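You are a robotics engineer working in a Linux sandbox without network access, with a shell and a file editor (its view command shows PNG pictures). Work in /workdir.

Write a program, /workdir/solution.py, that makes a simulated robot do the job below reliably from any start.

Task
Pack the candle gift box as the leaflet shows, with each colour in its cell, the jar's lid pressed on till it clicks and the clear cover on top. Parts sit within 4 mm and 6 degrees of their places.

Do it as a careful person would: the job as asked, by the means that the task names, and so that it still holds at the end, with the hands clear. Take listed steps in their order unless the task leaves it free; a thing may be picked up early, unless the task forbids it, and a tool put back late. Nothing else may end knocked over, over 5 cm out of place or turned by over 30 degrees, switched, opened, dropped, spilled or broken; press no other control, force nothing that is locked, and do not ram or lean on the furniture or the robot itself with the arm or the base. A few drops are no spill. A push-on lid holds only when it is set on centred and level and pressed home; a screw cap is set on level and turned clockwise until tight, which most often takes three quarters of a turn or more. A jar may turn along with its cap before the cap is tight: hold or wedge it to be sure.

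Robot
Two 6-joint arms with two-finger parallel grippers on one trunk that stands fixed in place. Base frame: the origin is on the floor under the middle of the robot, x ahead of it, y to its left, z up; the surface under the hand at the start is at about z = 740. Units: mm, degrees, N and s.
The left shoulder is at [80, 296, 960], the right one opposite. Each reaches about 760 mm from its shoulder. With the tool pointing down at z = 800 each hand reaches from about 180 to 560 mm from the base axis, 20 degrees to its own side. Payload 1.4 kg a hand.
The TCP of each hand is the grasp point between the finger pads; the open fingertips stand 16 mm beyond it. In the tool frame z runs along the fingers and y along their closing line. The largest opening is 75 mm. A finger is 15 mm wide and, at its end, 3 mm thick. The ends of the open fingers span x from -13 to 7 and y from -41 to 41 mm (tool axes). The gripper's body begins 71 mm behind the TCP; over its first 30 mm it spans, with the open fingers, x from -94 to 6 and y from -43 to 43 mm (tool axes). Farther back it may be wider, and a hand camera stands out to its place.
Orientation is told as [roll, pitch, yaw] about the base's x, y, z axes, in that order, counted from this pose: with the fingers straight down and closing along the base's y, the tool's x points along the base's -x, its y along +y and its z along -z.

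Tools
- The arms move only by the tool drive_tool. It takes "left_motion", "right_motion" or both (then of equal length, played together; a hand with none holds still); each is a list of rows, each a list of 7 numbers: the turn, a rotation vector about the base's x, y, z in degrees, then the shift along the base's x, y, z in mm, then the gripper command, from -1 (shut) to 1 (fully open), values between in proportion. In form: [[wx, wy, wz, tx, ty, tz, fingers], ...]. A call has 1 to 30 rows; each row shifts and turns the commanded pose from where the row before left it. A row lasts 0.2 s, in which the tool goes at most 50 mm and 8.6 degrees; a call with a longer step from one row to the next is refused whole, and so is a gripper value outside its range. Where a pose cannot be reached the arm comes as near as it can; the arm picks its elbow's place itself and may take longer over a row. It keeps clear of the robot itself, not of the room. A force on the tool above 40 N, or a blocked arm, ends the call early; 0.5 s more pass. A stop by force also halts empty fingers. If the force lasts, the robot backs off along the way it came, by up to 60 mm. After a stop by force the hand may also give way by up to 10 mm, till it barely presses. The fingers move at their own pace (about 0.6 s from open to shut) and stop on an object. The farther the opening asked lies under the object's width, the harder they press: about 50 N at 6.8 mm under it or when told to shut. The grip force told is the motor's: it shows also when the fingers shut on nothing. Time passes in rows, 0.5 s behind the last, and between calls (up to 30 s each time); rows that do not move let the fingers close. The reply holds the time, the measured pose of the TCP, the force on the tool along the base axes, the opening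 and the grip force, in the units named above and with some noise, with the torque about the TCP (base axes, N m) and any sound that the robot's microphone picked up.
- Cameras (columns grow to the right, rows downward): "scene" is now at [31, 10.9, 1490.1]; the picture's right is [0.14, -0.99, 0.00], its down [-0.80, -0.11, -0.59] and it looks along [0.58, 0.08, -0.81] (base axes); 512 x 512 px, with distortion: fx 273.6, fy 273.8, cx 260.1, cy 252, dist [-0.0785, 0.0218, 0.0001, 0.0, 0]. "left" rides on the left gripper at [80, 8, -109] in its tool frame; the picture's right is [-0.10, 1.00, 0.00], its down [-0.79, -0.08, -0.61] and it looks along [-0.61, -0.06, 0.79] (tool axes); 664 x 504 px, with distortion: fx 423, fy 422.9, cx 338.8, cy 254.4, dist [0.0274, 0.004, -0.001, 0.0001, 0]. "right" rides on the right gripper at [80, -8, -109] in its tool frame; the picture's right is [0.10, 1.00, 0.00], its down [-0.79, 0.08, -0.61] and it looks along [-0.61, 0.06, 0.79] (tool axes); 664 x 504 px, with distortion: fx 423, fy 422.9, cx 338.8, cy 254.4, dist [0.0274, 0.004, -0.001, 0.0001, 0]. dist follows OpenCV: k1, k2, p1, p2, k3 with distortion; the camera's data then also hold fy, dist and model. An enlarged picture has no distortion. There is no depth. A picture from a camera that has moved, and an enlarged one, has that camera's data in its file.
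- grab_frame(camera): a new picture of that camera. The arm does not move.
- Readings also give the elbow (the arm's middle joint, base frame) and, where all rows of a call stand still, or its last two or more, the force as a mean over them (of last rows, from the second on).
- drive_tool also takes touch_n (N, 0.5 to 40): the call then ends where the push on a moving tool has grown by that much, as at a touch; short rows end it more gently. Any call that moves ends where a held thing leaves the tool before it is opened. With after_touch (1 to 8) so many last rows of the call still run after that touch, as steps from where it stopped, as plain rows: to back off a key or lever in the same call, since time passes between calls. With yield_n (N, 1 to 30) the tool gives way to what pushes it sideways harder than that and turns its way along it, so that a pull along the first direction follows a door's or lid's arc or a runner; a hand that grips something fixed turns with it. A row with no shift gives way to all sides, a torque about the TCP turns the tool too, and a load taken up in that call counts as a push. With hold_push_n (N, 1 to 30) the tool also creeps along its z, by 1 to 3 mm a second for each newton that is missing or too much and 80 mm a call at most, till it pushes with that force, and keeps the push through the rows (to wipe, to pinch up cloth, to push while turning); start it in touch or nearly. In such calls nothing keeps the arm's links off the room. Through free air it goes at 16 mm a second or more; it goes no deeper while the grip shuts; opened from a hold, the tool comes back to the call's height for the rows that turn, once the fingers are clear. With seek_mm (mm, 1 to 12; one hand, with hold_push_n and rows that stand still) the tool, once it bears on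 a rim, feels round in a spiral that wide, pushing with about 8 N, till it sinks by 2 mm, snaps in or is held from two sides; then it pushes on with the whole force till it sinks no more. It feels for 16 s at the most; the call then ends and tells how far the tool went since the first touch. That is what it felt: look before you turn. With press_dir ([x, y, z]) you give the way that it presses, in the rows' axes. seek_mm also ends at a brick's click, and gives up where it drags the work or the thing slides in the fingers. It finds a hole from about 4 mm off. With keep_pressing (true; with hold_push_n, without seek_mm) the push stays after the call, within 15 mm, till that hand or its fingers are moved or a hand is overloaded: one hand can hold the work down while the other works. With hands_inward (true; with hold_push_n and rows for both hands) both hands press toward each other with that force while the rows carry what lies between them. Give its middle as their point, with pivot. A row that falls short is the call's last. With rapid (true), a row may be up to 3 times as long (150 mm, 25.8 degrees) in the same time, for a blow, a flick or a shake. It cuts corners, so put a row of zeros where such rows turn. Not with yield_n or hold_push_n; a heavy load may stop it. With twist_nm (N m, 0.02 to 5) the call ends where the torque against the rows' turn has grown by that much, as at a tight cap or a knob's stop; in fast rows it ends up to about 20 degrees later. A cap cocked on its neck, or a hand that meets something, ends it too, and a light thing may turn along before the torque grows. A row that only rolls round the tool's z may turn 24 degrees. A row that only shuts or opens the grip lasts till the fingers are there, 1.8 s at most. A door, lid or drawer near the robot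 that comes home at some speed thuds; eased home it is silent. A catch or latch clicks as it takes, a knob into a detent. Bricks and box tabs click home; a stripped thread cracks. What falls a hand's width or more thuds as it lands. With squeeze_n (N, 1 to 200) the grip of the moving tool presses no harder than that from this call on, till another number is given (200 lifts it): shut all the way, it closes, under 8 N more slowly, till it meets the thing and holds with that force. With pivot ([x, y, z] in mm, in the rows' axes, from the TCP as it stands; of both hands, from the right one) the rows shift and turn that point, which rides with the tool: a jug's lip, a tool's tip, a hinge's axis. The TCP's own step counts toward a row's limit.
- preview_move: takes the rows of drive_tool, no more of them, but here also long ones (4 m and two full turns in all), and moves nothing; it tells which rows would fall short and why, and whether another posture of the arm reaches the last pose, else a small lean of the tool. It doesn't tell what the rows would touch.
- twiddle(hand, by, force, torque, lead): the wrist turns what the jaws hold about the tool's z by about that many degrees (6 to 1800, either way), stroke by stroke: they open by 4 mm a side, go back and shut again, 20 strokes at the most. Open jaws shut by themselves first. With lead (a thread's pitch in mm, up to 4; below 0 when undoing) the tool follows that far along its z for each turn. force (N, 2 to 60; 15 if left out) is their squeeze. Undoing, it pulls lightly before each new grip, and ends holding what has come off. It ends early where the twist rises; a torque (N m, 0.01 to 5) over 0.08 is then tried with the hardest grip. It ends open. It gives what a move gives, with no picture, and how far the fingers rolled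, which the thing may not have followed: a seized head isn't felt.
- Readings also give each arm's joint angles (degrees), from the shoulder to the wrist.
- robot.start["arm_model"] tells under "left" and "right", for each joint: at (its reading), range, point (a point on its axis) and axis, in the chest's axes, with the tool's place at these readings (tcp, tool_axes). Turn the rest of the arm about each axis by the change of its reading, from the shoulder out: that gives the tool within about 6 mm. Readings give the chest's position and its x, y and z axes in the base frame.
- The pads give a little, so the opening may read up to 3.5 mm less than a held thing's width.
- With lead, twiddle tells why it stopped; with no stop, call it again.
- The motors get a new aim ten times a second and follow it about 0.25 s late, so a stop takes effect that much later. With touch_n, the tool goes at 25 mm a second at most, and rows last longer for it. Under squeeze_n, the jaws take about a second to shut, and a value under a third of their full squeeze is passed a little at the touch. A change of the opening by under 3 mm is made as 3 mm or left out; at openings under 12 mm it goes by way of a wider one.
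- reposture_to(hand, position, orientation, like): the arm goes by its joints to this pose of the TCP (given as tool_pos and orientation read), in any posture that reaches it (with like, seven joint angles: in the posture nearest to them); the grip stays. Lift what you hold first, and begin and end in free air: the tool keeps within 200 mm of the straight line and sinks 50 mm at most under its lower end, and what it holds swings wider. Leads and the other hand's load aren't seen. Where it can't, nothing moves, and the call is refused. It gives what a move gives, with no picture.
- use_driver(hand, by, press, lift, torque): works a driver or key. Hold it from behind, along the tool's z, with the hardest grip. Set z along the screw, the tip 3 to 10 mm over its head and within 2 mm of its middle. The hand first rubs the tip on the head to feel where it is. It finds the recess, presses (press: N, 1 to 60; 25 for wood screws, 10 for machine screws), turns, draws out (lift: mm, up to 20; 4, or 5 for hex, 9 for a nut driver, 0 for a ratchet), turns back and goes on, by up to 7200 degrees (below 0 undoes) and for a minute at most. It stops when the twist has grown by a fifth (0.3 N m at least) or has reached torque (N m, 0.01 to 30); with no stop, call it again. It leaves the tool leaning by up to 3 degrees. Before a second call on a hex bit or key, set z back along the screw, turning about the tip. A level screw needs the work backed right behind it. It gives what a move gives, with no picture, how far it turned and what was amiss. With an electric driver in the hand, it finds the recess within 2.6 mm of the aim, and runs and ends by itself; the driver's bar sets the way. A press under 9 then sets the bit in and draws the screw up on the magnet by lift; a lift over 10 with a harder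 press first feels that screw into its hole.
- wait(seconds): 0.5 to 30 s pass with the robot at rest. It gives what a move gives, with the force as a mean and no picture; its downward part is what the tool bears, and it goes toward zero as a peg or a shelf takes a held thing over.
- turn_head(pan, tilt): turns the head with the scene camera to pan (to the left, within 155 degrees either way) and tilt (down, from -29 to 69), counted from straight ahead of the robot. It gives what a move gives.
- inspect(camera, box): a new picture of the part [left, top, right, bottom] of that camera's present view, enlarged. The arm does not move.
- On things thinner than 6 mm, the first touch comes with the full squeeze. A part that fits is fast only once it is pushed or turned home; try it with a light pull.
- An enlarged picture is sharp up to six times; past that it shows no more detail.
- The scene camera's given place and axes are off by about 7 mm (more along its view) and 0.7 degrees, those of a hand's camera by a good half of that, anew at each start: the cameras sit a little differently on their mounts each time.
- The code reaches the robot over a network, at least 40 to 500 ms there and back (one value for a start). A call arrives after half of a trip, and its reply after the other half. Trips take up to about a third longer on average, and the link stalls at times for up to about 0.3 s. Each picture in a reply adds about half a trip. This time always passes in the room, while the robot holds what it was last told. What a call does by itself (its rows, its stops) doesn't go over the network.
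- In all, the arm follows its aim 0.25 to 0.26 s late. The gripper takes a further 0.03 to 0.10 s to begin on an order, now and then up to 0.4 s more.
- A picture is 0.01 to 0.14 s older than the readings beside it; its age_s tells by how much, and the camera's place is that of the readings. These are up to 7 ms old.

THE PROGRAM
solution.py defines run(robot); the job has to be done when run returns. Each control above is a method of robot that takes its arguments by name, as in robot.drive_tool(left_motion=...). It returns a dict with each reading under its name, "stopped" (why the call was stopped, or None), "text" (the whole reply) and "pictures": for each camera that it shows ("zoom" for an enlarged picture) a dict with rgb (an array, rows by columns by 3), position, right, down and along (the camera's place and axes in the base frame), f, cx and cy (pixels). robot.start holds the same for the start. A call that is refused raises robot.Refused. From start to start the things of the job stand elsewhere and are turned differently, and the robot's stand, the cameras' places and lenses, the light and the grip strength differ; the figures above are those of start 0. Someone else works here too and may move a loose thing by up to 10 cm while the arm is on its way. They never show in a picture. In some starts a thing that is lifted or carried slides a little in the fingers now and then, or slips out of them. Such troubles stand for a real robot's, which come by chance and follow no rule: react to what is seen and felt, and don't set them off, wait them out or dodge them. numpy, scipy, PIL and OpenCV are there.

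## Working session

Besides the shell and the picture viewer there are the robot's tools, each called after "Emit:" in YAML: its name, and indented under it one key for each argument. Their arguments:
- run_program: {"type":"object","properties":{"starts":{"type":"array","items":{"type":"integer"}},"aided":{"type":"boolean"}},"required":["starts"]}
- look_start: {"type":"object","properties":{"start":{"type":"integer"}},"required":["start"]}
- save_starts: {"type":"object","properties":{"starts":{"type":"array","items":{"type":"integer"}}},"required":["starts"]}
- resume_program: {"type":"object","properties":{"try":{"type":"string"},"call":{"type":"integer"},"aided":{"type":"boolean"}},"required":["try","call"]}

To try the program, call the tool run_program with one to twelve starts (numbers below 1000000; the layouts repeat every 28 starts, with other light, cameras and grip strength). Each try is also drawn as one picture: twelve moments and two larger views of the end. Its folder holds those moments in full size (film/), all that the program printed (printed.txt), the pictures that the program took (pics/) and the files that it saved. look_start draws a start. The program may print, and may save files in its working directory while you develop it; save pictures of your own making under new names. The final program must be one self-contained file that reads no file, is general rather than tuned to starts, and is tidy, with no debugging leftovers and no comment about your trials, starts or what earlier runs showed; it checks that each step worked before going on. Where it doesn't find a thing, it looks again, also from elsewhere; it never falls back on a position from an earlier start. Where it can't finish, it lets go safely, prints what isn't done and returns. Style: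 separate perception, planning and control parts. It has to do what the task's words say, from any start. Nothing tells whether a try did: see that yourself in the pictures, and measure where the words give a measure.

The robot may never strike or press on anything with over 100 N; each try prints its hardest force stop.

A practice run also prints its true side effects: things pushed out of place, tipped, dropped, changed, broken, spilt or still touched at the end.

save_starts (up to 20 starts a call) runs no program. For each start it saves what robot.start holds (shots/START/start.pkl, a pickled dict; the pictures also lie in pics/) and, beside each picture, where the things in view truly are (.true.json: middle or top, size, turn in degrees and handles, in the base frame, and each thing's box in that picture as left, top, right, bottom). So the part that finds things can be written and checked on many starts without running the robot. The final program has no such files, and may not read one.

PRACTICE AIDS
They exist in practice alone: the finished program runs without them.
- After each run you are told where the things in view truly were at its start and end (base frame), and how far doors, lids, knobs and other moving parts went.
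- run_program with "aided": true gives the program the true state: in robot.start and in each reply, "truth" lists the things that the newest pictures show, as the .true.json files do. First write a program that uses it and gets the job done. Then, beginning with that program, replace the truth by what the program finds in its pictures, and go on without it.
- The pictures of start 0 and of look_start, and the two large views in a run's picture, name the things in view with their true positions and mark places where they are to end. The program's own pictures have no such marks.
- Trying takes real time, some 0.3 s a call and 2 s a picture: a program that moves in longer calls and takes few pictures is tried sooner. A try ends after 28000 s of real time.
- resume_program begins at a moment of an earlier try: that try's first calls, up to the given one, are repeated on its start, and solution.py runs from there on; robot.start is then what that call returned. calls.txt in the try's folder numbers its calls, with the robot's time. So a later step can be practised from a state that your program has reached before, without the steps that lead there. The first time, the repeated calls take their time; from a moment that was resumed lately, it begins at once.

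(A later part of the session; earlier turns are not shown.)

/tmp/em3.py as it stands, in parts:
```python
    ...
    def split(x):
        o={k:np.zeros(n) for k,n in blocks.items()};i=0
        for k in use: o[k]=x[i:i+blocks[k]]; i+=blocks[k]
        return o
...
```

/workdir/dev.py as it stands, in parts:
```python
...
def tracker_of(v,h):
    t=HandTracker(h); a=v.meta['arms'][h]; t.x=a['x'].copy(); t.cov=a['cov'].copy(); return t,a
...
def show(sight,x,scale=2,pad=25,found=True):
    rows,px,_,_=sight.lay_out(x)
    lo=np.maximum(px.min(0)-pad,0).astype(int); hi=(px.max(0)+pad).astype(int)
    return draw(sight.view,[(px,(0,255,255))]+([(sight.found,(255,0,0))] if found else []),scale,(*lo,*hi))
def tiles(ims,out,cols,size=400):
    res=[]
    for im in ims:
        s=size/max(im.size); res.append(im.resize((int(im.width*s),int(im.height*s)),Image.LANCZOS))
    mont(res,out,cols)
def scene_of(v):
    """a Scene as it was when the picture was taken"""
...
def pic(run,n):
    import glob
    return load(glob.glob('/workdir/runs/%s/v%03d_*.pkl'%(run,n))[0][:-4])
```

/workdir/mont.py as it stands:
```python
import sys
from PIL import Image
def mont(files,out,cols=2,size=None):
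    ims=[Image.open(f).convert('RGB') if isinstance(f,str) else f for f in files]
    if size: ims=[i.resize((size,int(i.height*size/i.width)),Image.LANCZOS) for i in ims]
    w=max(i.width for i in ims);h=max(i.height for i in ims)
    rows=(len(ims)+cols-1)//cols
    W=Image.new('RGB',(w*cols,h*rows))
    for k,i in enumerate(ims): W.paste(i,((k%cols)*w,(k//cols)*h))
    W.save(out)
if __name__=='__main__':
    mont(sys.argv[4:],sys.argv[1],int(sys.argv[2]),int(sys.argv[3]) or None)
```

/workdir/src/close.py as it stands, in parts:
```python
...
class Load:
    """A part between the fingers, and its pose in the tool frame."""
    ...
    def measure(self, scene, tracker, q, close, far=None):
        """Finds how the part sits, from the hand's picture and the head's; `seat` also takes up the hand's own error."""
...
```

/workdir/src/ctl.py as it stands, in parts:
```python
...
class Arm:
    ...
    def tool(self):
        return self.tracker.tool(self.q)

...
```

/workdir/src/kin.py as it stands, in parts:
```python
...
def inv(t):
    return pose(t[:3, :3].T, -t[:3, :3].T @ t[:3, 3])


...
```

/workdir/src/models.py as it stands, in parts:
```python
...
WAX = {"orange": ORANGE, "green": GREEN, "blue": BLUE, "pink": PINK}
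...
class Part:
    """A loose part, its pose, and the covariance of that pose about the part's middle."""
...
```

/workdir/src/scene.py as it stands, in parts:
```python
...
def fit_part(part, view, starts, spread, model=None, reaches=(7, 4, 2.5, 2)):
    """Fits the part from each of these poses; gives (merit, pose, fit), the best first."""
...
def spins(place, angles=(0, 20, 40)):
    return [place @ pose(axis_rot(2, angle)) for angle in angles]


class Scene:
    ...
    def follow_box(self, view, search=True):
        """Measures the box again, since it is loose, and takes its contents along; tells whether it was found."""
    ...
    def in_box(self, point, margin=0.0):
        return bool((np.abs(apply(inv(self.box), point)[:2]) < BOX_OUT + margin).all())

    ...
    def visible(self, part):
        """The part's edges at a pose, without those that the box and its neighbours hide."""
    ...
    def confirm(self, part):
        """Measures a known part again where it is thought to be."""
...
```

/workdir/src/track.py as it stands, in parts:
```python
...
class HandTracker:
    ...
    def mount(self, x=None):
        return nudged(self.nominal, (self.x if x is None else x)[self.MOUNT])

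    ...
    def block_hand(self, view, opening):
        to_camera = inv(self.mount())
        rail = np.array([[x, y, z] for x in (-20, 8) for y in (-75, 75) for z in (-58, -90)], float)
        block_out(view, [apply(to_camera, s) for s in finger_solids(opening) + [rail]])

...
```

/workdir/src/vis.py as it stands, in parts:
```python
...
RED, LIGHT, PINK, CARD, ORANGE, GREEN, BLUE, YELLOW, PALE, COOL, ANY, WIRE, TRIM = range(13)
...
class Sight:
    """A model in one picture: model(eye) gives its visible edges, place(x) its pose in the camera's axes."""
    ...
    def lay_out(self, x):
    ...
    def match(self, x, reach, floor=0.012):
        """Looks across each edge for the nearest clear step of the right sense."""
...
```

```bash
cd /workdir; cat src/scene.py
```

```text
from track import *

# ---------------------------------------------------------------- perception: finding the things on the table

# The ranges of hue, saturation and value of each colour, once the board's mat is made neutral.
TINTS = {"orange": (12, 42, 0.50, 1, 0.3, 9), "green": (80, 145, 0.27, 1, 0.13, 9), "blue": (190, 228, 0.25, 1, 0.13, 9),
         "pink": (318, 358, 0.27, 0.5, 0.25, 9), "purple": (240, 305, 0.11, 1, 0.13, 9), "wood": (12, 36, 0.26, 0.6, 0.15, 0.72),
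         "crimson": (325, 365, 0.48, 1, 0.13, 9)}
ENOUGH = {"short": 0.42, "long": 0.42, "jar": 0.55, "lid": 0.55, "closed jar": 0.45, "tulip": 0.46, "cover": 0.36}
STOCK = {("short", None): 2, ("long", None): 2, ("jar", None): 1, ("lid", None): 1, ("closed jar", None): 0, ("cover", None): 1,
         **{("tulip", colour): 2 for colour in WAX}}
CELLS = [(i, j) for i in (1, 0, -1) for j in (1, 0, -1) if i or j]
# The leaflet's view from above, on the sheet, and the weights that bring out each of its inks.
SCHEME_MIDDLE, SCHEME_HALF, SCHEME_PITCH = np.array([[64.6, -151.2, 0], [48.5, 45.7, 0], [29.4, 27.5, 0]])
INKS = {"orange": (0.8, 0.4, -1.2), "green": (-0.7, 1.2, -0.5), "blue": (-1, 0, 1), "pink": (0.5, -1, 0.5)}
LYING_TILT, LYING_HEIGHT = 84.0, 19.0


class NotFound(Exception):
    """Something that the job needs is not in the pictures."""

    def __str__(self):
        return "%s cannot be found" % self.args


def flat(place, x):
    """The pose turned about z and shifted along the table."""
    return nudged(place, [0, 0, x[0], x[1], x[2], 0])


def grid_of(xs, ys, z):
    return np.stack(np.meshgrid(xs, ys, [z], indexing="ij"), -1)[:, :, 0]


def peaks(image, least, apart):
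    rows, columns = np.nonzero((image > least) & (image >= cv2.dilate(image, np.ones((2 * int(apart) + 1,) * 2))))
    found = []
    for pixel in np.stack([columns, rows], 1)[np.argsort(-image[rows, columns])]:
        if all(norm(pixel - other) > apart for other in found):
            found.append(pixel)
    return found


def fit_part(part, view, starts, spread, model=None, reaches=(7, 4, 2.5, 2)):
    """Fits the part from each of these poses; gives (merit, pose, fit), the best first."""
    results = []
    for start in starts:
        edges = model(start) if model else part.edges
        sight = Sight(view, edges, lambda x: inv(view.camera) @ part.nudged(start, x))
        fit = fit_edges([sight], np.zeros(6), spread, reaches)
        fit.share *= min(1.0, sight.seen / 0.5)
        results.append((fit.share - 0.002 * fit.surprise, part.nudged(start, fit.x), fit))
    return sorted(results, key=lambda result: -result[0])


def own_spread(place, spread):
    """The covariance of a pose whose turns and shifts spread that much about its own axes."""
    axes = np.kron(np.eye(2), place[:3, :3])
    return axes @ np.diag(np.square(spread)) @ axes.T


def spins(place, angles=(0, 20, 40)):
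    return [place @ pose(axis_rot(2, angle)) for angle in angles]


class Scene:
    """What lies where, as the head camera shows it. The box, as first seen, anchors all poses."""

    def __init__(self, robot):
        self.robot = robot
        self.error = np.zeros(6)
        self.balance = np.ones(3, np.float32)
        self.wide = self.box = self.board = self.leaflet = self.scheme = None
        self.views, self.parts = [], []
        self.lifted, self.stock = None, dict(STOCK)

    def look(self, centre=None, half=0):
        """The whole view, or that many pixels to each side of a point, enlarged."""
        window = None
        if centre is not None:
            pixel = np.clip(self.wide.pixels_of(centre), half, [self.wide.width - half, self.wide.height - half])
            window = np.r_[pixel - half, pixel + half].round()
        view = take_picture(self.robot, "scene", window)
        view.camera = nudged(view.told, self.error)
        if centre is None:
            self.wide = view
        return view

    def tint(self, colours, name):
        low, high = np.reshape(TINTS[name], (3, 2)).T
        hsv = cv2.cvtColor(colours * self.balance, cv2.COLOR_RGB2HSV)
        hsv[..., 0] = (hsv[..., 0] - low[0]) % 360 + low[0]
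        return ((hsv >= low) & (hsv <= high)).all(-1).astype(np.float32)

    # The furniture of the job: box, board and leaflet.

    def spot_box(self):
        """The middle of the pink square in the whole view."""
        points = grid_of(np.arange(100, 950, 4.0), np.arange(-560, 560, 4.0), BOARD_Z + 20)
        colours = sample(self.wide.soft, self.wide.pixels_of(points))
        pink = np.clip((colours[..., 0] - colours[..., 1]) / (colours[..., 0] + 0.1), 0, 0.14)
        merit = cv2.blur(pink, (49, 47)) - 0.8 * cv2.blur(pink, (69, 67))
        return points[np.unravel_index(merit.argmax(), merit.shape)] * [1, 1, 0] + UP * BOARD_Z

    def box_model(self):
        screens = self.screens()
        return lambda eye: box_edges(eye, screens)

    def anchor(self):
        """Finds the box, and with it how the head camera truly sits."""
        self.error = np.zeros(6)
        self.look()
        guess = pose(None, self.spot_box())
        view = self.look(guess[:3, 3], 52)
        sight = Sight(view, box_edges, lambda x: inv(nudged(view.told, x[:6])) @ flat(guess, x[6:]))
        fits = []
        for yaw in (0, 7, -7, 14, -14):
            start = np.r_[np.zeros(6), yaw, 0, 0]
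            for turn in best_shifts(sight, start, 60, 2, (-2, 0, 2)):
                pixel = view.project(exp_rot(turn) @ apply(inv(view.told), guess[:3, 3]))
                start[7:] = (view.on_level(pixel, BOARD_Z) - guess[:3, 3])[:2]
                fits.append(fit_edges([sight], start, [0.7] * 3 + [7] * 3 + [5, 60, 60], (14, 10, 6, 4, 2.5, 2, 2)))
            best = max(fits, key=lambda f: f.score, default=None)
            if best and best.share > 0.55:
                break
        if best is None or best.share < 0.45:
            raise NotFound("the box")
        self.error, self.box = best.x[:6], flat(guess, best.x[6:])
        self.wide.camera = nudged(self.wide.told, self.error)
        self.find_board()

    def find_board(self):
        guess = self.box @ pose(None, (-35, 25, 0))
        views = [self.look(apply(guess, (0, y, 0)), 85) for y in (-290, 290)]
        sights = [Sight(v, board_edges, lambda x, v=v: inv(v.camera) @ flat(guess, x)) for v in views]
        fit = fit_edges(sights, np.zeros(3), [5, 60, 60], (10, 6, 3, 2))
        for turn in best_shifts(sights[0], np.zeros(3), 110, 4, (-8, -4, 0, 4, 8)) if fit.share < 0.45 else []:
            seen = apply(guess, (0, -290, 0))
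            pixel = views[0].project(exp_rot(turn) @ apply(inv(views[0].camera), seen))
            start = np.r_[0, (views[0].on_level(pixel, BOARD_Z) - seen)[:2]]
            fit = max(fit, fit_edges(sights, start, [5, 60, 60], (30, 20, 10, 6, 3, 2)), key=lambda f: f.score)
        if fit.share < 0.3:
            raise NotFound("the board")
        self.board = flat(guess, fit.x)
        points = apply(self.board, grid_of(np.linspace(-135, 135, 15), np.linspace(-420, 420, 40), 0))
        colours = sample(self.wide.soft, self.wide.pixels_of(points)).reshape(-1, 3)
        self.grey = np.median(colours[saturation(colours) < 0.2], 0)
        self.balance = (np.array([0.60, 0.62, 0.65]) / self.grey).astype(np.float32)

    def find_leaflet(self):
        """Locates the leaflet behind the board and reads its view from above."""
        guess = self.board @ pose(axis_rot(1, -LEAFLET_SLOPE), (230, -25, TABLE_Z + 2 - BOARD_Z))
        view = self.look(apply(guess, (140, 0, 0)), 85)
        grey = view.soft.mean(2)
        dark = cv2.GaussianBlur(np.minimum(cv2.morphologyEx(grey, cv2.MORPH_BLACKHAT, np.ones((7, 7))), 0.12), (0, 0), 1.5)
        lines = leaflet_edges(None).rows[::3, :3]
        shifts = grid_of(np.arange(-60, 61, 3.0), np.arange(-90, 91, 3.0), 0).reshape(-1, 1, 3)
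        found = []
        for yaw in np.arange(-15, 15.1, 1.0):
            merit = sample(dark, view.pixels_of(apply(flat(guess, (yaw, 0, 0)), lines) + shifts)).mean(1)
            found.append((merit.max(), yaw, *shifts[merit.argmax(), 0, :2]))
        start = flat(guess, max(found)[1:])
        sight = Sight(view, leaflet_edges, lambda x: inv(view.camera) @ nudged(start, x))
        fit = fit_edges([sight], np.zeros(6), [0.5, 1, 2, 5, 5, 1], (5, 3, 2))
        if fit.share < 0.4:
            raise NotFound("the leaflet")
        self.leaflet = nudged(start, fit.x)

    def read_leaflet(self):
        """Reads the colour of each cell from the leaflet's view from above."""
        view = self.look(apply(self.leaflet, SCHEME_MIDDLE), 43)

        def colours_at(points):
            return sample(view.soft, view.pixels_of(apply(self.leaflet, points))) * self.balance

        side = np.linspace(-1, 1, 21)
        border = np.array([[*point, 0] for s in side for point in ((s, 1), (s, -1), (1, s), (-1, s))])
        middles = grid_of(np.arange(-14, 14.1), np.arange(-14, 14.1), 0).reshape(-1, 1, 3) + SCHEME_MIDDLE
        outside, inside = (colours_at(middles + border * (SCHEME_HALF + by))[..., 1].mean(1) for by in (1.5, -1.5))
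        middle = middles[(outside - inside).argmax(), 0]
        ring = np.vstack([axis_rot(2, np.arange(0, 360, 10))[:, :, 0] * radius for radius in (6.5, 7.5, 8.5)])
        colours = colours_at(np.array([middle + SCHEME_PITCH * (*cell, 0) + ring for cell in CELLS]))
        likeness = np.percentile((colours / colours.mean(2, keepdims=True)) @ np.array(list(INKS.values())).T, 75, axis=1)
        scheme = {CELLS[i]: colour for colour, column in zip(INKS, likeness.T) for i in np.argsort(-column)[:2]}
        if (outside - inside).max() < 0.2 or len(scheme) < len(CELLS):
            raise NotFound("the leaflet's colours")
        self.scheme = scheme

    def follow_box(self, view, search=True):
        """Measures the box again, since it is loose, and takes its contents along; tells whether it was found."""
        sight = Sight(view, self.box_model(), lambda x: inv(view.camera) @ flat(self.box, x))
        fit = fit_edges([sight], np.zeros(3), [3, 20, 20], (8, 4, 2.5, 2))
        for yaw in (0, 12, -12, 24, -24) if search else ():
            for turn in best_shifts(sight, np.r_[yaw, 0, 0], 70, 3, (-4, 0, 4)) if fit.share < 0.45 else []:
                pixel = view.project(exp_rot(turn) @ apply(inv(view.camera), self.box[:3, 3]))
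                start = np.r_[yaw, (view.on_level(pixel, BOARD_Z) - self.box[:3, 3])[:2]]
                fit = max(fit, fit_edges([sight], start, [20, 60, 60], (20, 12, 8, 4, 2.5, 2)), key=lambda f: f.score)
        log("   box", view.name, "score %.0f share %.2f" % (fit.score, fit.share), fit.x)
        if fit.share < 0.33 or fit.score < 30:
            return False
        self.move_box(flat(self.box, fit.x))
        return True

    def move_box(self, place):
        for part in self.parts:
            if self.in_box(part.middle):
                part.pose = place @ inv(self.box) @ part.pose
        self.box = place

    # The loose parts.

    def in_box(self, point, margin=0.0):
        return bool((np.abs(apply(inv(self.box), point)[:2]) < BOX_OUT + margin).all())

    def board_depth(self, point):
        """How far a point lies inside the board's edge, and the way out over the nearest edge."""
        local = apply(inv(self.board), point)[:2]
        room = BOARD_HALF - np.abs(local)
        axis = int(room.argmin())
        return room[axis], self.board[:3, axis] * np.sign(local[axis])

    def ground(self, point):
        if self.in_box(point):
            return BOARD_Z + BOX_FLOOR
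        return BOARD_Z if self.board_depth(point)[0] > 0 else TABLE_Z

    def on_table(self, point):
        x, y, _ = apply(inv(self.board), point)
        return -215 < x < 560 and -640 < y < 620

    def before_leaflet(self, view, pixel):
        """Whether this pixel shows the leaflet."""
        eye, ray = apply(inv(self.leaflet), view.camera[:3, 3]), (inv(self.leaflet) @ view.camera)[:3, :3] @ view.rays(pixel)
        x, y, _ = eye - ray * eye[2] / ray[2]
        return 0 < x < LEAFLET_HEIGHT and abs(y) < LEAFLET_HALF

    def screens(self, skip=None):
        """Blocks in the box's frame for the parts in and round it."""
        return [p.screen(self.box) for p in self.parts if p is not skip and p.kind != "cover" and self.in_box(p.middle, 60)]

    def visible(self, part):
        """The part's edges at a pose, without those that the box and its neighbours hide."""
        def model(place):
            blocks = box_blocks()[1:] + self.screens(part) if self.in_box(place[:3, 3], 40) else []
            if part.kind in ROUND:
                blocks = [b for b in blocks if not (np.abs(apply(inv(self.box), place[:3, 3]) - np.mean(b, 0))[:2] < 12).all()
                          or part.kind == "jar"]
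            into = inv(self.box) @ place
            return lambda eye: part.edges(eye).without_hidden(eye, blocks, into)
        return model

    def best_view(self, point):
        """The sharpest picture that shows the point well inside its frame."""
        def merit(view):
            pixel = view.pixels_of(point)
            room = min(pixel.min(), view.width - pixel.max()) / view.focal[0] * norm(point - view.camera[:3, 3])
            return min(room, 60) + 1e-3 * view.focal[0]
        return max(self.views, key=merit)

    def unrest(self, part, place):
        """By how many millimetres a round part at this pose would hang in the air or stick in the board."""
        if part.kind not in ROUND or self.in_box(place[:3, 3]):
            return 0.0
        points = apply(place, part.corners())
        depth = (BOARD_HALF - np.abs(apply(inv(self.board), points)[:, :2])).min(1)
        over_board, over_table = np.maximum(points[:, 2] - BOARD_Z, -depth).min(), points[:, 2].min() - TABLE_Z
        hanging = min(over_table, max(over_board, -self.board_depth(place[:3, 3])[0]))
        return max(0.0, -over_board - 2.5, -over_table - 2.5, hanging - 2.5)

    def measure(self, part, trials, margin=0.03):
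        """Tries (poses, spread) in turn till one fits well; a later one has to fit better by the margin."""
        best = None
        for starts, spread in trials:
            starts = starts() if callable(starts) else starts
            if not starts:
                continue
            view = self.best_view(apply(starts[0], UP * part.size[2] / 2))
            results = fit_part(part, view, starts, spread, self.visible(part))
            result = max(((merit - 0.04 * self.unrest(part, place), place, fit) for merit, place, fit in results), key=lambda r: r[0])
            if best is None or result[0] > best[0] + margin:
                best = result
            if best[0] > ENOUGH[part.kind] + (0.2 if part.kind == "tulip" else 0.35):
                break
        if best is None or best[0] < ENOUGH[part.kind]:
            return False
        part.share, part.pose, part.cov = best[0], best[1], best[2].cov
        return True

    def round_trials(self, part, view, pixel):
        """The ways in which a round part that shows at this pixel may stand, lean or lie."""
        height = {"tulip": 31.0, "jar": 41.0, "lid": 14.0, "closed jar": 56.0}[part.kind]
        ground = self.ground(view.on_level(pixel, BOARD_Z + height))
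        mark = view.on_level(pixel, ground + height)
        turns = (0, 20, 40) if part.kind == "tulip" else (0,)
        trials = [(spins(pose(None, mark - UP * height), turns), [0.4, 0.4, 20, 8, 8, 0.7])]
        depth, out = self.board_depth(mark)
        if -45 < depth < 20:
            other = BOARD_Z + TABLE_Z - ground
            trials.append((spins(pose(None, view.on_level(pixel, other + height) - UP * height), turns), trials[0][1]))
            mark = view.on_level(pixel, TABLE_Z + 4 + height)
            leaning = [pose(exp_rot(np.cross(UP, out) * tilt), mark) @ pose(None, -UP * height) for tilt in (7, 15, 23, 30)]
            trials.append((leaning if part.kind != "tulip" else spins(leaning[1]), [4, 4, 20, 8, 8, 2]))
        if part.kind == "lid" and self.in_box(mark):
            trials.append(([pose(None, view.on_level(pixel, ground + 58) - UP * height)], [8, 8, 1, 6, 6, 4]))
        if part.kind == "tulip":
            trials.append((lambda: self.lying_starts(part, view, view.on_level(pixel, ground + LYING_HEIGHT)), [5, 5, 8, 5, 5, 2.5]))
        return trials

    def lying_starts(self, part, view, mark):
        starts = [pose(axis_rot(2, heading) @ axis_rot(1, LYING_TILT), mark) @ pose(None, -UP * 24) for heading in range(0, 360, 30)]
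        ranked = fit_part(part, view, starts, [2, 2, 20, 8, 8, 2], lambda _: lambda eye: wax_edges(eye, part.colour), (7, 4, 2.5))
        return [s for _, place, _ in ranked[:3] for s in spins(place, (0, 15, 30, 45))]

    def missing(self, kind, colour=None):
        return self.stock[kind, colour] - sum((p.kind, p.colour) == (kind, colour) for p in self.parts + [self.lifted] if p)

    def lift(self, part):
        self.parts.remove(part)
        self.lifted = part

    def set_down(self, part, place):
        part.pose = place
        self.parts.append(part)

    def close_jar(self):
        """From now on the jar and the lifted lid are one part; gives that part."""
        jar = self.first("jar")
        self.parts.remove(jar)
        self.stock.update({("jar", None): 0, ("lid", None): 0, ("closed jar", None): 1})
        self.lifted = Part("closed jar", jar.pose)
        return self.lifted

    def first(self, kind):
        return next((part for part in self.parts if part.kind == kind), None)

    @property
    def covered(self):
        return any(p.kind == "cover" and self.in_box(p.middle) for p in self.parts)

    def under_lid(self, part):
        return part.kind == "jar" and any(p.kind == "lid" and norm((p.pose - part.pose)[:2, 3]) < 12 for p in self.parts)

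    def explained(self, view, pixel):
        """Whether a known round part covers this pixel."""
        return any(cv2.pointPolygonTest(cv2.convexHull(view.pixels_of(apply(p.pose, p.corners() * [0.8, 0.8, 0.75])).astype(np.float32)),
                                        (float(pixel[0]), float(pixel[1])), False) > 0 for p in self.parts if p.kind in ROUND)

    def search_round(self):
        """Looks for missing candles and the lid at patches of their colours."""
        for kind, colour, tint in [("jar", None, "purple")] + [("tulip", c, c) for c in WAX] + [("lid", None, "wood"), ("closed jar", None, "wood")]:
            spots = []
            for view in self.views if self.missing(kind, colour) > 0 else []:
                scale = view.scale_at(BOARD_Z)
                patches = cv2.GaussianBlur(self.tint(view.soft, tint), (0, 0), 9 * scale)
                patches -= 0.9 * cv2.GaussianBlur(patches, (0, 0), 30 * scale)
                spots += [(patches[pixel[1], pixel[0]], view, pixel) for pixel in peaks(patches, 0.2, 18 * scale)]
            tried = 0
            for _, view, pixel in sorted(spots, key=lambda spot: -spot[0]):
                mark = view.on_level(pixel, BOARD_Z + 25)
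                if not self.on_table(mark) or self.before_leaflet(view, pixel) or self.explained(view, pixel):
                    continue
                part, tried = Part(kind, None, colour), tried + 1
                if self.measure(part, self.round_trials(part, view, pixel)) and self.stands_alone(part):
                    self.parts.append(part)
                if self.missing(kind, colour) < 1 or tried > 10:
                    break

    def stands_alone(self, part):
        return all(norm(part.middle - other.middle) > 24 for other in self.parts if other.kind in ROUND and other is not part)

    def search_cards(self):
        """Looks for missing dividers in the rack and at their places in the box."""
        for kind in CARDS:
            for place in [self.board @ pose(None, at) for at in RACK[kind]] + [self.box @ at for at in card_places(kind)]:
                taken = any(p.kind in CARDS and norm((p.pose - place)[:2, 3]) < 12 for p in self.parts)
                card = Part(kind, place)
                if self.missing(kind) > 0 and not taken and self.confirm(card):
                    self.parts.append(card)

    def search_cover(self):
        """Finds the cover by its ribbon, whose bow is the widest crimson patch."""
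        for view in self.views:
            if self.missing("cover") < 1:
                return
            scale = view.scale_at(BOARD_Z)
            crimson = self.tint(view.soft, "crimson")
            near = cv2.GaussianBlur(crimson, (0, 0), 2.5 * scale)
            ribbon = np.array([[x, 0, 72 + 12 * (abs(x) < 36)] for x in range(-90, 91, 6)], float)
            trim = cover_edges(UP * 500).rows
            points = np.vstack([ribbon, trim[trim[:, 9] == TRIM][::4, :3]])
            for pixel in peaks(cv2.GaussianBlur(crimson, (0, 0), 14 * scale), 0.2, 50 * scale)[:3]:
                mark = view.on_level(pixel, BOARD_Z + 80)
                if not self.on_table(mark) or self.before_leaflet(view, pixel):
                    continue
                shifts = grid_of(np.arange(-30, 31, 3.0), np.arange(-30, 31, 3.0), -80).reshape(-1, 1, 3) + mark
                found = []
                for yaw in range(0, 180, 3):
                    merit = sample(near, view.pixels_of(points @ axis_rot(2, yaw).T + shifts)).mean(1)
                    found.append((merit.max(), yaw, shifts[merit.argmax(), 0]))
                starts = [pose(axis_rot(2, yaw), at) for _, yaw, at in sorted(found, key=lambda f: -f[0])[:3]]
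                cover = Part("cover", None)
                if self.missing("cover") and self.measure(cover, [(starts, [2.5, 2.5, 4, 6, 6, 3])]) and self.confirm(cover):
                    self.parts.append(cover)

    def confirm(self, part):
        """Measures a known part again where it is thought to be."""
        if part.kind in CARDS and not self.in_box(part.middle):
            return self.measure(part, [([part.pose], [0.5, 0.5, 0.5, 1.2, 1.2, 1.5])])
        if part.kind in CARDS:
            home = min((self.box @ at for at in card_places(part.kind)), key=lambda place: norm((place - part.pose)[:2, 3]))
            raised = [part.pose] + [shifted(home, UP * z) for z in (6, 12, 18, 26, 33)]
            return self.measure(part, [([home], own_spread(home, (0.5, 0.2, 0.3, 0.7, 0.7, 0.3))),
                                       (raised, own_spread(home, (0.5, 4, 1, 0.8, 2, 4)))], 0.12)
        ground = BOARD_Z + FLANGE_TOP if part.kind == "cover" and self.in_box(part.middle) else self.ground(part.middle)
        level = pose(axis_rot(2, yaw_of(part.pose)), (*part.pose[:2, 3], ground))
        free = [3, 3, 5, 4, 4, 2]
        if tilt_of(part.pose) > 2.5 or abs(part.pose[2, 3] - ground) > (5 if part.kind == "cover" else 3):
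            return self.measure(part, [([part.pose], free)])
        if part.kind == "cover":
            return self.measure(part, [([level], [0.05, 0.05, 4, 5, 5, 0.05]), ([part.pose], free)])
        spread = [0.4, 0.4, 20, 5, 5, 0.5]
        return self.measure(part, [([level], spread), (spins(level, (20, 40) if part.kind == "tulip" else ()), spread),
                                   ([level], [8, 8, 20, 5, 5, 3])])

    def survey(self, wider=False):
        """New pictures of the table; brings the box and all parts up to date."""
        view = self.look(apply(self.box, (-45, 0, 20)), 62)
        if not self.follow_box(view):
            self.look()
            self.move_box(pose(self.board[:3, :3], self.spot_box()))
            view = self.look(apply(self.box, (-45, 0, 20)), 62)
            if not self.follow_box(view):
                raise NotFound("the box")
        spots = [(10, -380), (10, 330)] + [(330, -420), (330, 400), (-120, -420), (-120, 450)] * wider
        self.views = [view] + [self.look(apply(self.board, (x, y, 20)), 88) for x, y in spots]
        for part in sorted(self.parts, key=lambda p: p.kind not in ("cover", "lid")):
            hidden = self.under_lid(part) or (self.covered and part.kind != "cover")
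            if not hidden and not self.confirm(part):
                self.parts.remove(part)
        self.search()

    def search(self):
        """Looks for all missing parts in the present pictures."""
        self.search_cards()
        self.search_cover()
        self.search_round()
```

```bash
cd /workdir; sed -n 328,343p runs/020_start1/log.txt | cut -c1-200; echo; sed -n 384,397p runs/020_start9/log.txt | cut -c1-200; echo; sed -n 335,346p runs/020_start16/log.txt | cut -c1-200; sed -n 325,336p runs/020_start0/log.txt | cut -c1-200; python3 - <<'E'
import sys; sys.path.insert(0,'/workdir')
from dev import *
ims=[]
for run,ns in (('020_start1',(97,98,99)),('020_start16',(92,93,94))):
    for n in ns:
        v=pic(run,n); ims.append(Image.fromarray(v.rgb))
tiles(ims,'/tmp/m.png',3,520)
E
```

```text
        step [-0.52  1.42  0.   -0.58  0.    0.  ] [-0.55  1.12  0.1  -0.54 -0.04 -0.01] [-0.03  0.18 -0.26  1.04 -2.31 -3.15]
      settle 1 [ 0.28 -0.12 -0.11 -0.52  0.59 -2.38]
      settle 0 [-0.13  0.18  0.2  -1.42 -0.32 -2.73]
   learn v096 True blur 5.1 score 145 share 0.58 surprise 2.5 [-0.09 -0.01 -0.12  0.6  -1.07 -0.22]
   load v096 None score 49 share 0.40 surprise 0.0 [ 0.16 -0.26 -0.25  0.06 -0.01 -0.12  0.    0.    0.    0.    0.    0.  ]
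        step [ 0.14  0.26  0.    0.09 -0.24  0.  ] [ 0.09  0.45  0.01  0.32 -0.32  0.01] [-0.03  0.31  0.07 -3.58  1.62 -0.98]
        step [-0.03  0.    0.   -0.38 -0.12  0.  ] [ 0.02  0.02 -0.03 -0.11 -0.03  0.03] [ 0.07 -0.15 -0.    2.08  1.76  0.83]
        step [-0.05  0.    0.   -0.24 -0.09  0.  ] [-0.08 -0.01  0.07 -0.31 -0.04  0.03] [ 0.02 -0.1  -0.01  1.57  0.78  0.77]
      settle 3 [-0.15 -0.01  0.06 -0.19  0.37  1.86]
   lower -1 [-0.1   0.08 -0.07  0.79  0.45 -1.9 ] [-0.8  0.3  0.1]
   rise [-0.49  0.74  0.08 -2.15 -1.02 30.16]
   travel right lack -9.2 39
   box v097 score 466 share 0.80 [0.   0.11 0.02]
SURVEY 13 box [440.21 -29.04] -0.32
LEG 273 orange tulip left cost 13 [ 295.29 -224.94  776.  ] -> [502.54  28.61 754.  ] [ 0.15 -0.49 -0.86]
   travel left lack -3.3 46

   load v101 None score 42 share 0.35 surprise 0.0 [-0.01 -0.21 -0.1   0.07  0.09 -0.26  0.    0.    0.    0.    0.    0.  ]
        step [0.   0.   0.   0.15 0.21 0.  ] [-0.01 -0.02  0.03  0.52  0.2   0.01] [ 0.09  0.06 -0.   -0.61  1.34 -0.55]
        step [ 0.   0.   0.  -0.4  0.   0. ] [ 0.04 -0.03 -0.   -0.18  0.02 -0.02] [-0.1  -0.19 -0.03  2.78 -1.   -0.32]
        step [ 0.    0.    0.   -0.19  0.    0.  ] [-0.    0.03 -0.05  0.03 -0.   -0.  ] [-0.07 -0.07 -0.02  1.47 -0.19 -0.5 ]
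        step [ 0.    0.    0.   -0.17  0.    0.  ] [ 0.04  0.02 -0.02 -0.23  0.04  0.06] [-0.07 -0.07 -0.02  1.32 -0.18 -0.51]
      settle 4 [-0.08  0.09 -0.08 -0.08  0.52 -1.45]
   lower -1 [ 0.15  0.27  0.23  0.9   0.54 -2.4 ] [-4.2  0.9 -0.5]
   rise [ 0.16  0.5   0.   -0.54  0.07 34.87]
   travel left lack -9.2 33
   box v102 score 412 share 0.79 [-0.   -0.01  0.01]
SURVEY 13 box [474.64  65.06] -0.56
      blue tulip [-146.33 -412.81   -1.28] tilt 1.3 yaw 4.1 share 0.68
LEG 460 orange tulip right cost 60 [ 499.27 -404.95  759.36] -> [ 499.1  -240.39  749.  ] [ 0.12  0.57 -0.81]
   travel right lack -1.0 46

   load v091 None score 53 share 0.43 surprise 0.1 [ 0.23 -0.16  0.42 -0.07 -0.05 -0.02  0.    0.    0.    0.    0.    0.  ]
        step [ 0.22  0.    0.    0.   -0.18 -0.28] [ 0.38 -0.04  0.04  0.01 -0.23 -0.32] [ 0.06 -0.02  0.2  -1.61  3.03  0.35]
        step [-0.16  0.    0.    0.    0.    0.  ] [-0.01  0.02 -0.04  0.03 -0.   -0.01] [-0.01 -0.04 -0.05  1.37 -1.82  0.27]
        step [-0.15  0.    0.    0.    0.    0.  ] [-0.14 -0.01  0.04 -0.04 -0.01  0.05] [-0.01 -0.04 -0.05  1.25 -1.67  0.26]
      settle 3 [-0.03 -0.08  0.04  0.28 -0.18  0.76]
   lower -1 [ 0.11 -0.16 -0.15  2.14 -0.29 -1.85] [-3.4 -3.  -0.5]
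   rise [-0.53  0.73  0.12 -1.63  0.   33.05]
   travel right lack -8.6 38
   box v092 score 419 share 0.83 [-0.02  0.04  0.01]
SURVEY 13 box [440.37 -96.11] -0.70
LEG 519 orange tulip right cost 10 [ 474.24 -398.4   776.  ] -> [503.08 -38.87 754.  ] [ 0.31 -0.05 -0.95]
   travel right lack -3.5 26
   load v090 None score 44 share 0.36 surprise 0.0 [ 0.02  0.01 -0.01  0.06 -0.04 -0.26  0.    0.    0.    0.    0.    0.  ]
        step [-0.17  0.    0.   -0.29  0.    0.  ] [-0.24  0.01 -0.03 -0.6  -0.04 -0.07] [-0.04 -0.11  0.05  3.01  1.53 -0.01]
        step [0.06 0.   0.   0.35 0.08 0.  ] [ 0.15 -0.02  0.01  0.19  0.11  0.01] [ 0.1   0.22 -0.   -2.53  0.54 -0.31]
        step [-0.08  0.    0.    0.16  0.    0.  ] [-0.12 -0.    0.01  0.18 -0.09  0.03] [ 0.01  0.15  0.03 -0.67  1.36 -0.26]
      settle 3 [ 0.02  0.06 -0.02  0.1  -0.15 -0.46]
   lower -1 [ 0.07  0.29 -0.1  -0.7  -0.31 -2.04] [-1.6  0.7 -0.2]
   rise [ 0.08  0.27  0.07  0.    0.93 36.27]
   travel left lack -8.9 38
   box v091 score 468 share 0.80 [ 0.01 -0.    0.01]
SURVEY 14 box [476.91  18.56] 0.22
      orange tulip [63.21 56.94  5.01] tilt 0.1 yaw -30.3 share 0.46
LEG 419 green tulip right cost 15 [335.54 180.79 775.97] -> [538.91  18.8  754.  ] [ 0.08  0.51 -0.86]
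```

View /tmp/m.png

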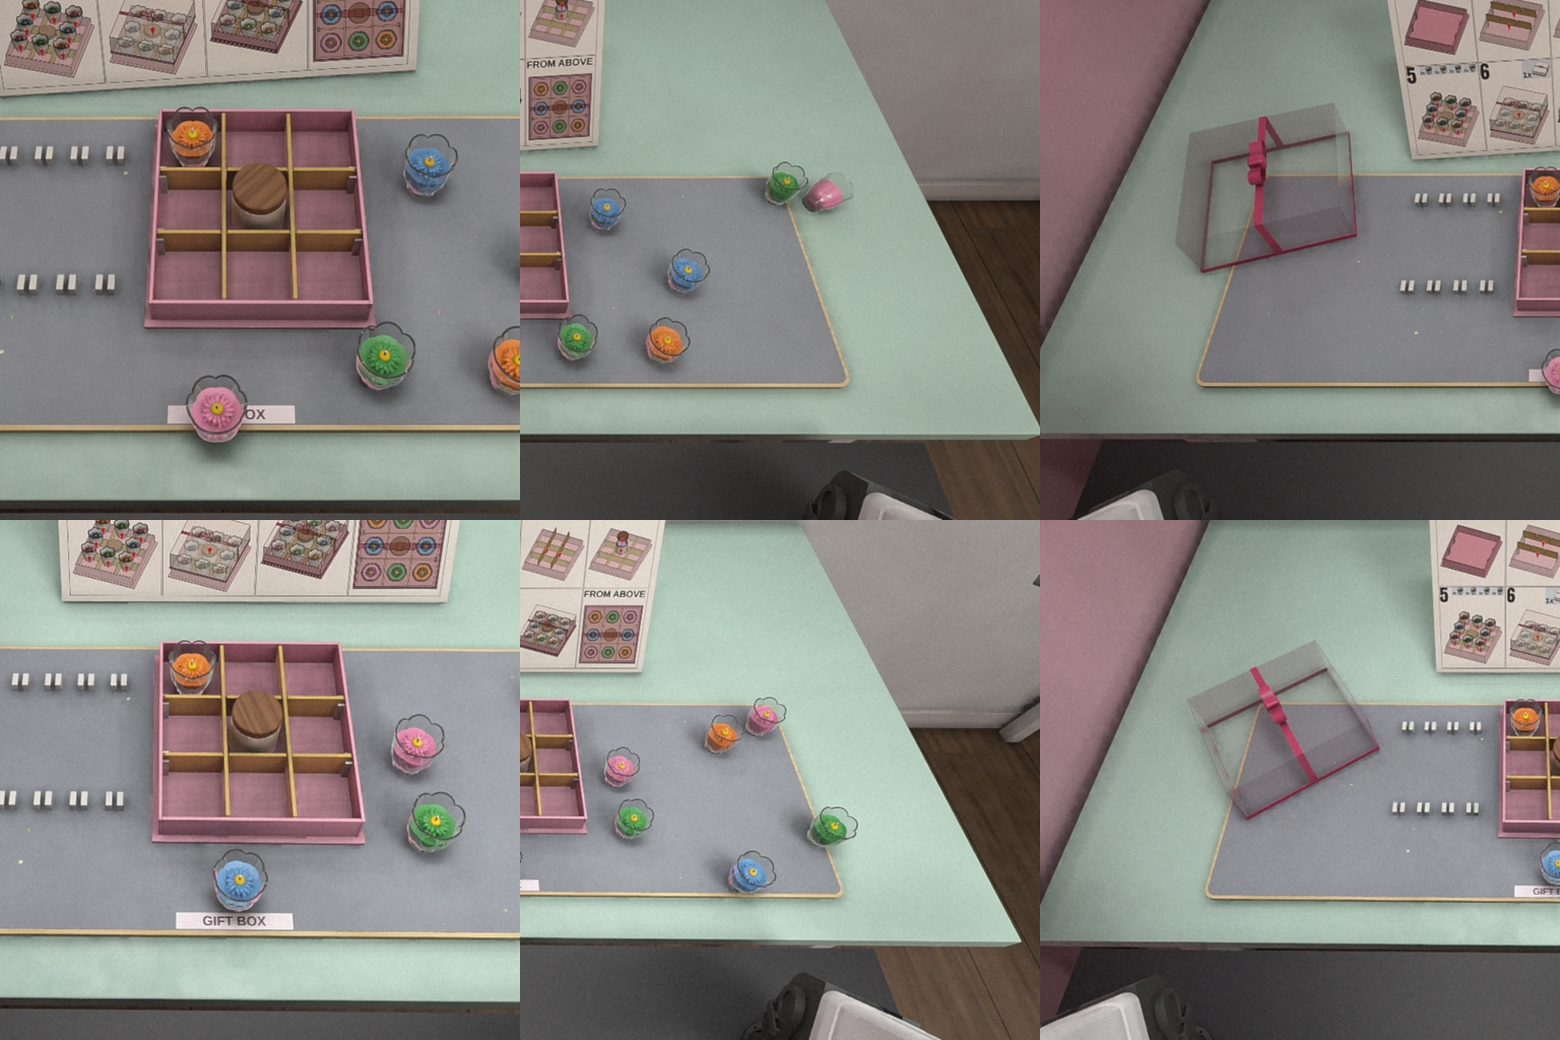

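```bash
cd /workdir; cat > /tmp/t1.py <<'E'
import sys; sys.path.insert(0,'/workdir')
from dev import *
from close import *
ims=[]
for arg in sys.argv[1:]:
    run,n=arg.split(':'); v=pic(run,int(n)); sc=scene_of(v); sc.follow_box(v)
    for p in list(sc.parts):
        if p.kind=='tulip' and sc.in_box(p.middle):
            ok=sc.confirm(p)
            res=fit_part(p,v,spins(p.pose),[0.4,0.4,20,5,5,0.5],sc.visible(p))
            s=Sight(v,sc.visible(p)(res[0][1]),lambda x:inv(v.camera)@res[0][1]); s.match(None,2)
            rows=s.lay_out(None)[0]
            print(arg,p.name,ok,'%.2f'%res[0][0],'n',len(rows),'seen %.2f'%s.seen,(inv(sc.box)@res[0][1])[:3,3],[int((rows[:,9]==k).sum()) for k in (WAX[p.colour],YELLOW,WIRE)])
            ims.append(show(s,None,6,14))
tiles(ims,'/tmp/m.png',4,380)
E
ls runs/020_start5 | grep sz_survey | tail -12 | tr '\n' ' '; python3 /tmp/t1.py 020_start1:97 020_start16:92 020_start9:102 020_start0:91 020_start5:$(ls runs/020_start5 | grep sz_survey.png | tail -6 | head -1 | cut -c2-4)
```

```text
v157_sz_survey.pkl v157_sz_survey.png v158_sz_survey.pkl v158_sz_survey.png v159_sz_survey.pkl v159_sz_survey.png v166_sz_survey.pkl v166_sz_survey.png v167_sz_survey.pkl v167_sz_survey.png v168_sz_survey.pkl v168_sz_survey.png 020_start1:97 orange tulip False 0.38 n 144 seen 1.00 [62.04 58.1   4.99] [64, 20, 60]
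020_start16:92 orange tulip False 0.34 n 141 seen 1.00 [60.51 58.9   4.99] [61, 20, 60]
020_start9:102 orange tulip False 0.44 n 139 seen 1.00 [61.9  56.91  5.  ] [59, 20, 60]
020_start0:91 orange tulip True 0.46 n 143 seen 1.00 [63.28 56.94  5.02] [63, 20, 60]
020_start5:157 orange tulip True 0.49 n 143 seen 1.00 [63.05 55.64  5.  ] [63, 20, 60]
020_start5:157 green tulip True 0.56 n 143 seen 1.00 [61.56 -0.22  4.97] [63, 20, 60]
020_start5:157 pink tulip True 0.58 n 144 seen 1.00 [ 62.24 -57.61   5.01] [64, 20, 60]
020_start5:157 blue tulip True 0.64 n 139 seen 1.00 [ 0.65 57.78  4.99] [59, 20, 60]
020_start5:157 blue tulip True 0.57 n 139 seen 1.00 [  1.8  -58.08   4.98] [59, 20, 60]
020_start5:157 pink tulip True 0.54 n 139 seen 1.00 [-61.68  59.9    5.03] [59, 20, 60]
020_start5:157 green tulip True 0.56 n 138 seen 1.00 [-61.23  -1.57   4.97] [58, 20, 60]
020_start5:157 orange tulip True 0.48 n 139 seen 1.00 [-62.53 -55.49   5.06] [59, 20, 60]
```

View /tmp/m.png

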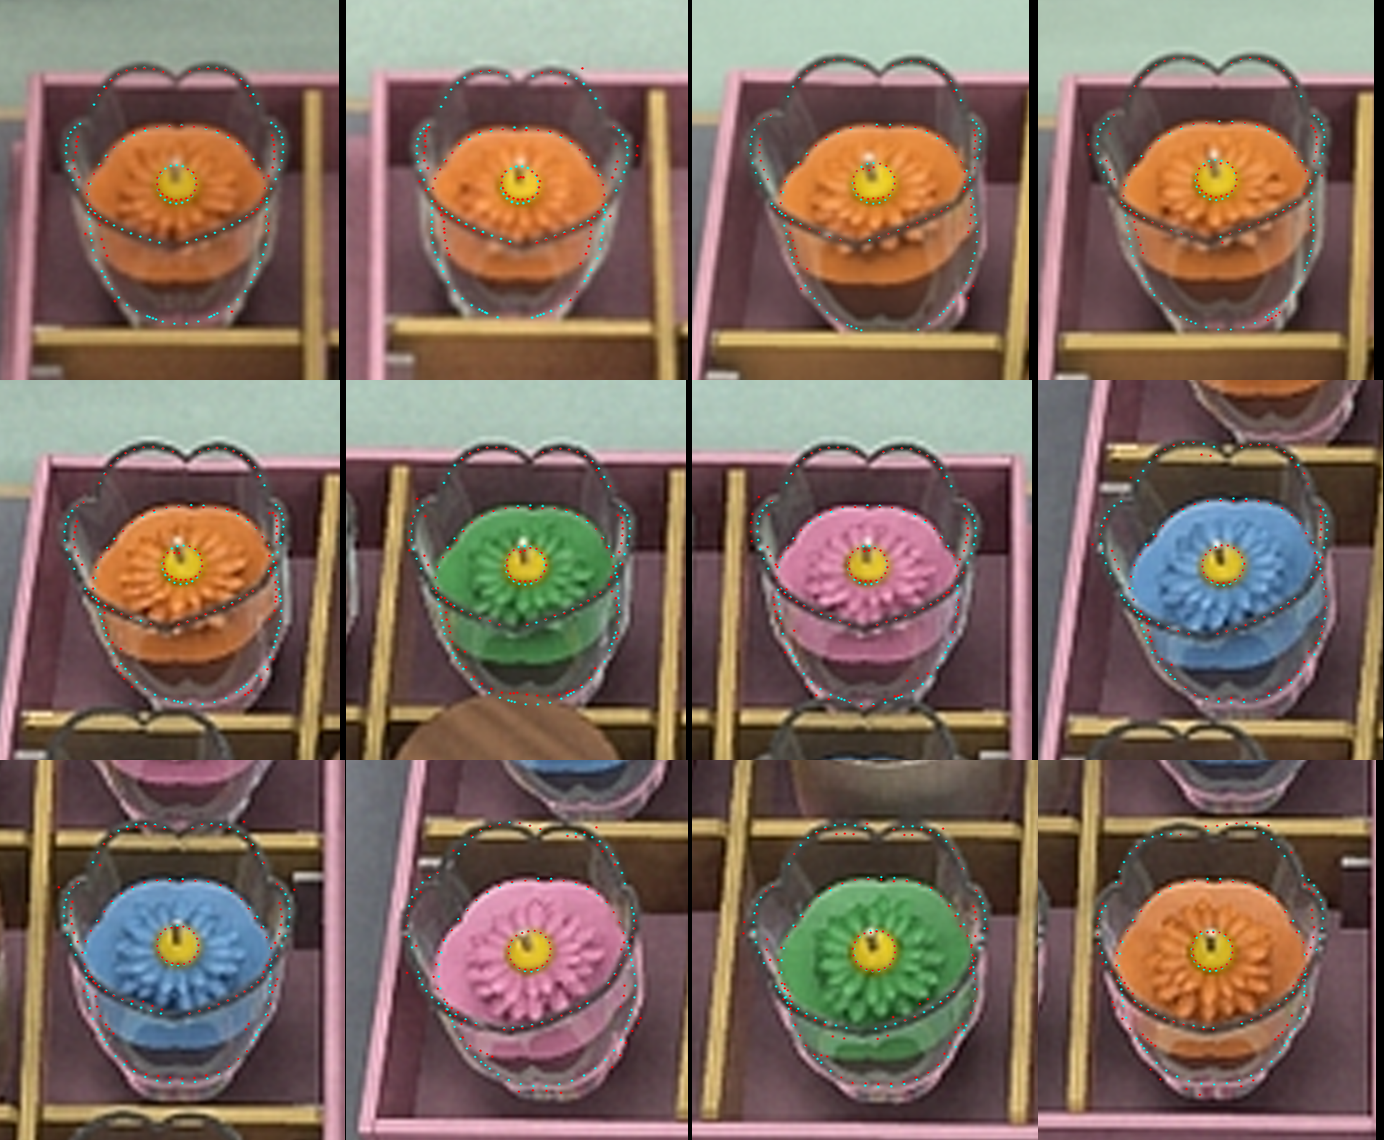

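```bash
cd /workdir; cat > /tmp/t2.py <<'E'
import sys; sys.path.insert(0,'/workdir')
from dev import *
from close import *
import close
def inhand(run,n):
    c=pic(run,n); h=c.meta['cam']; t,a=tracker_of(c,h); t.block_hand(c,a['opening'])
    kind,col,held=a['load']; part=Part(kind,t.tool(a['q'])@held,col)
    ld=Load(part,held); ld.held=held
    return c,t,a,ld
if __name__=='__main__':
    ims=[]
    close.log=print
    for arg in sys.argv[1:]:
        run,n=arg.split(':'); c,t,a,ld=inhand(run,int(n))
        ld.measure(None,t,a['q'],c)
        s=Sight(c,ld.part.edges,lambda x:inv(t.mount())@ld.held,2.5); s.match(None,3)
        ims.append(show(s,None,3,30))
    tiles(ims,'/tmp/m.png',3,520)
E
python3 /tmp/t2.py 020_start0:89 020_start0:96 020_start1:102 020_start9:108 020_start9:114 020_start16:97
```

```text
   load  None score 46 share 0.38 surprise 0.4 [-0.1   0.85 -0.49  0.75  0.06 -2.74  0.    0.    0.    0.    0.    0.  ]
   load  None score 29 share 0.24 surprise 0.3 [-0.47 -1.21  0.26 -0.01  0.13 -0.11  0.    0.    0.    0.    0.    0.  ]
   load  None score 34 share 0.28 surprise 0.2 [ 0.1   1.08 -0.19 -0.03 -0.01 -0.38  0.    0.    0.    0.    0.    0.  ]
   load  None score 33 share 0.33 surprise 0.1 [-0.05  0.37  0.51  0.16  0.   -0.17  0.    0.    0.    0.    0.    0.  ]
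   load  None score 29 share 0.28 surprise 0.1 [ 0.17 -0.04 -0.37 -0.25 -0.04 -0.05  0.    0.    0.    0.    0.    0.  ]
   load  None score 65 share 0.54 surprise 0.1 [ 0.25  0.7   0.07  0.03 -0.06 -0.4   0.    0.    0.    0.    0.    0.  ]
```

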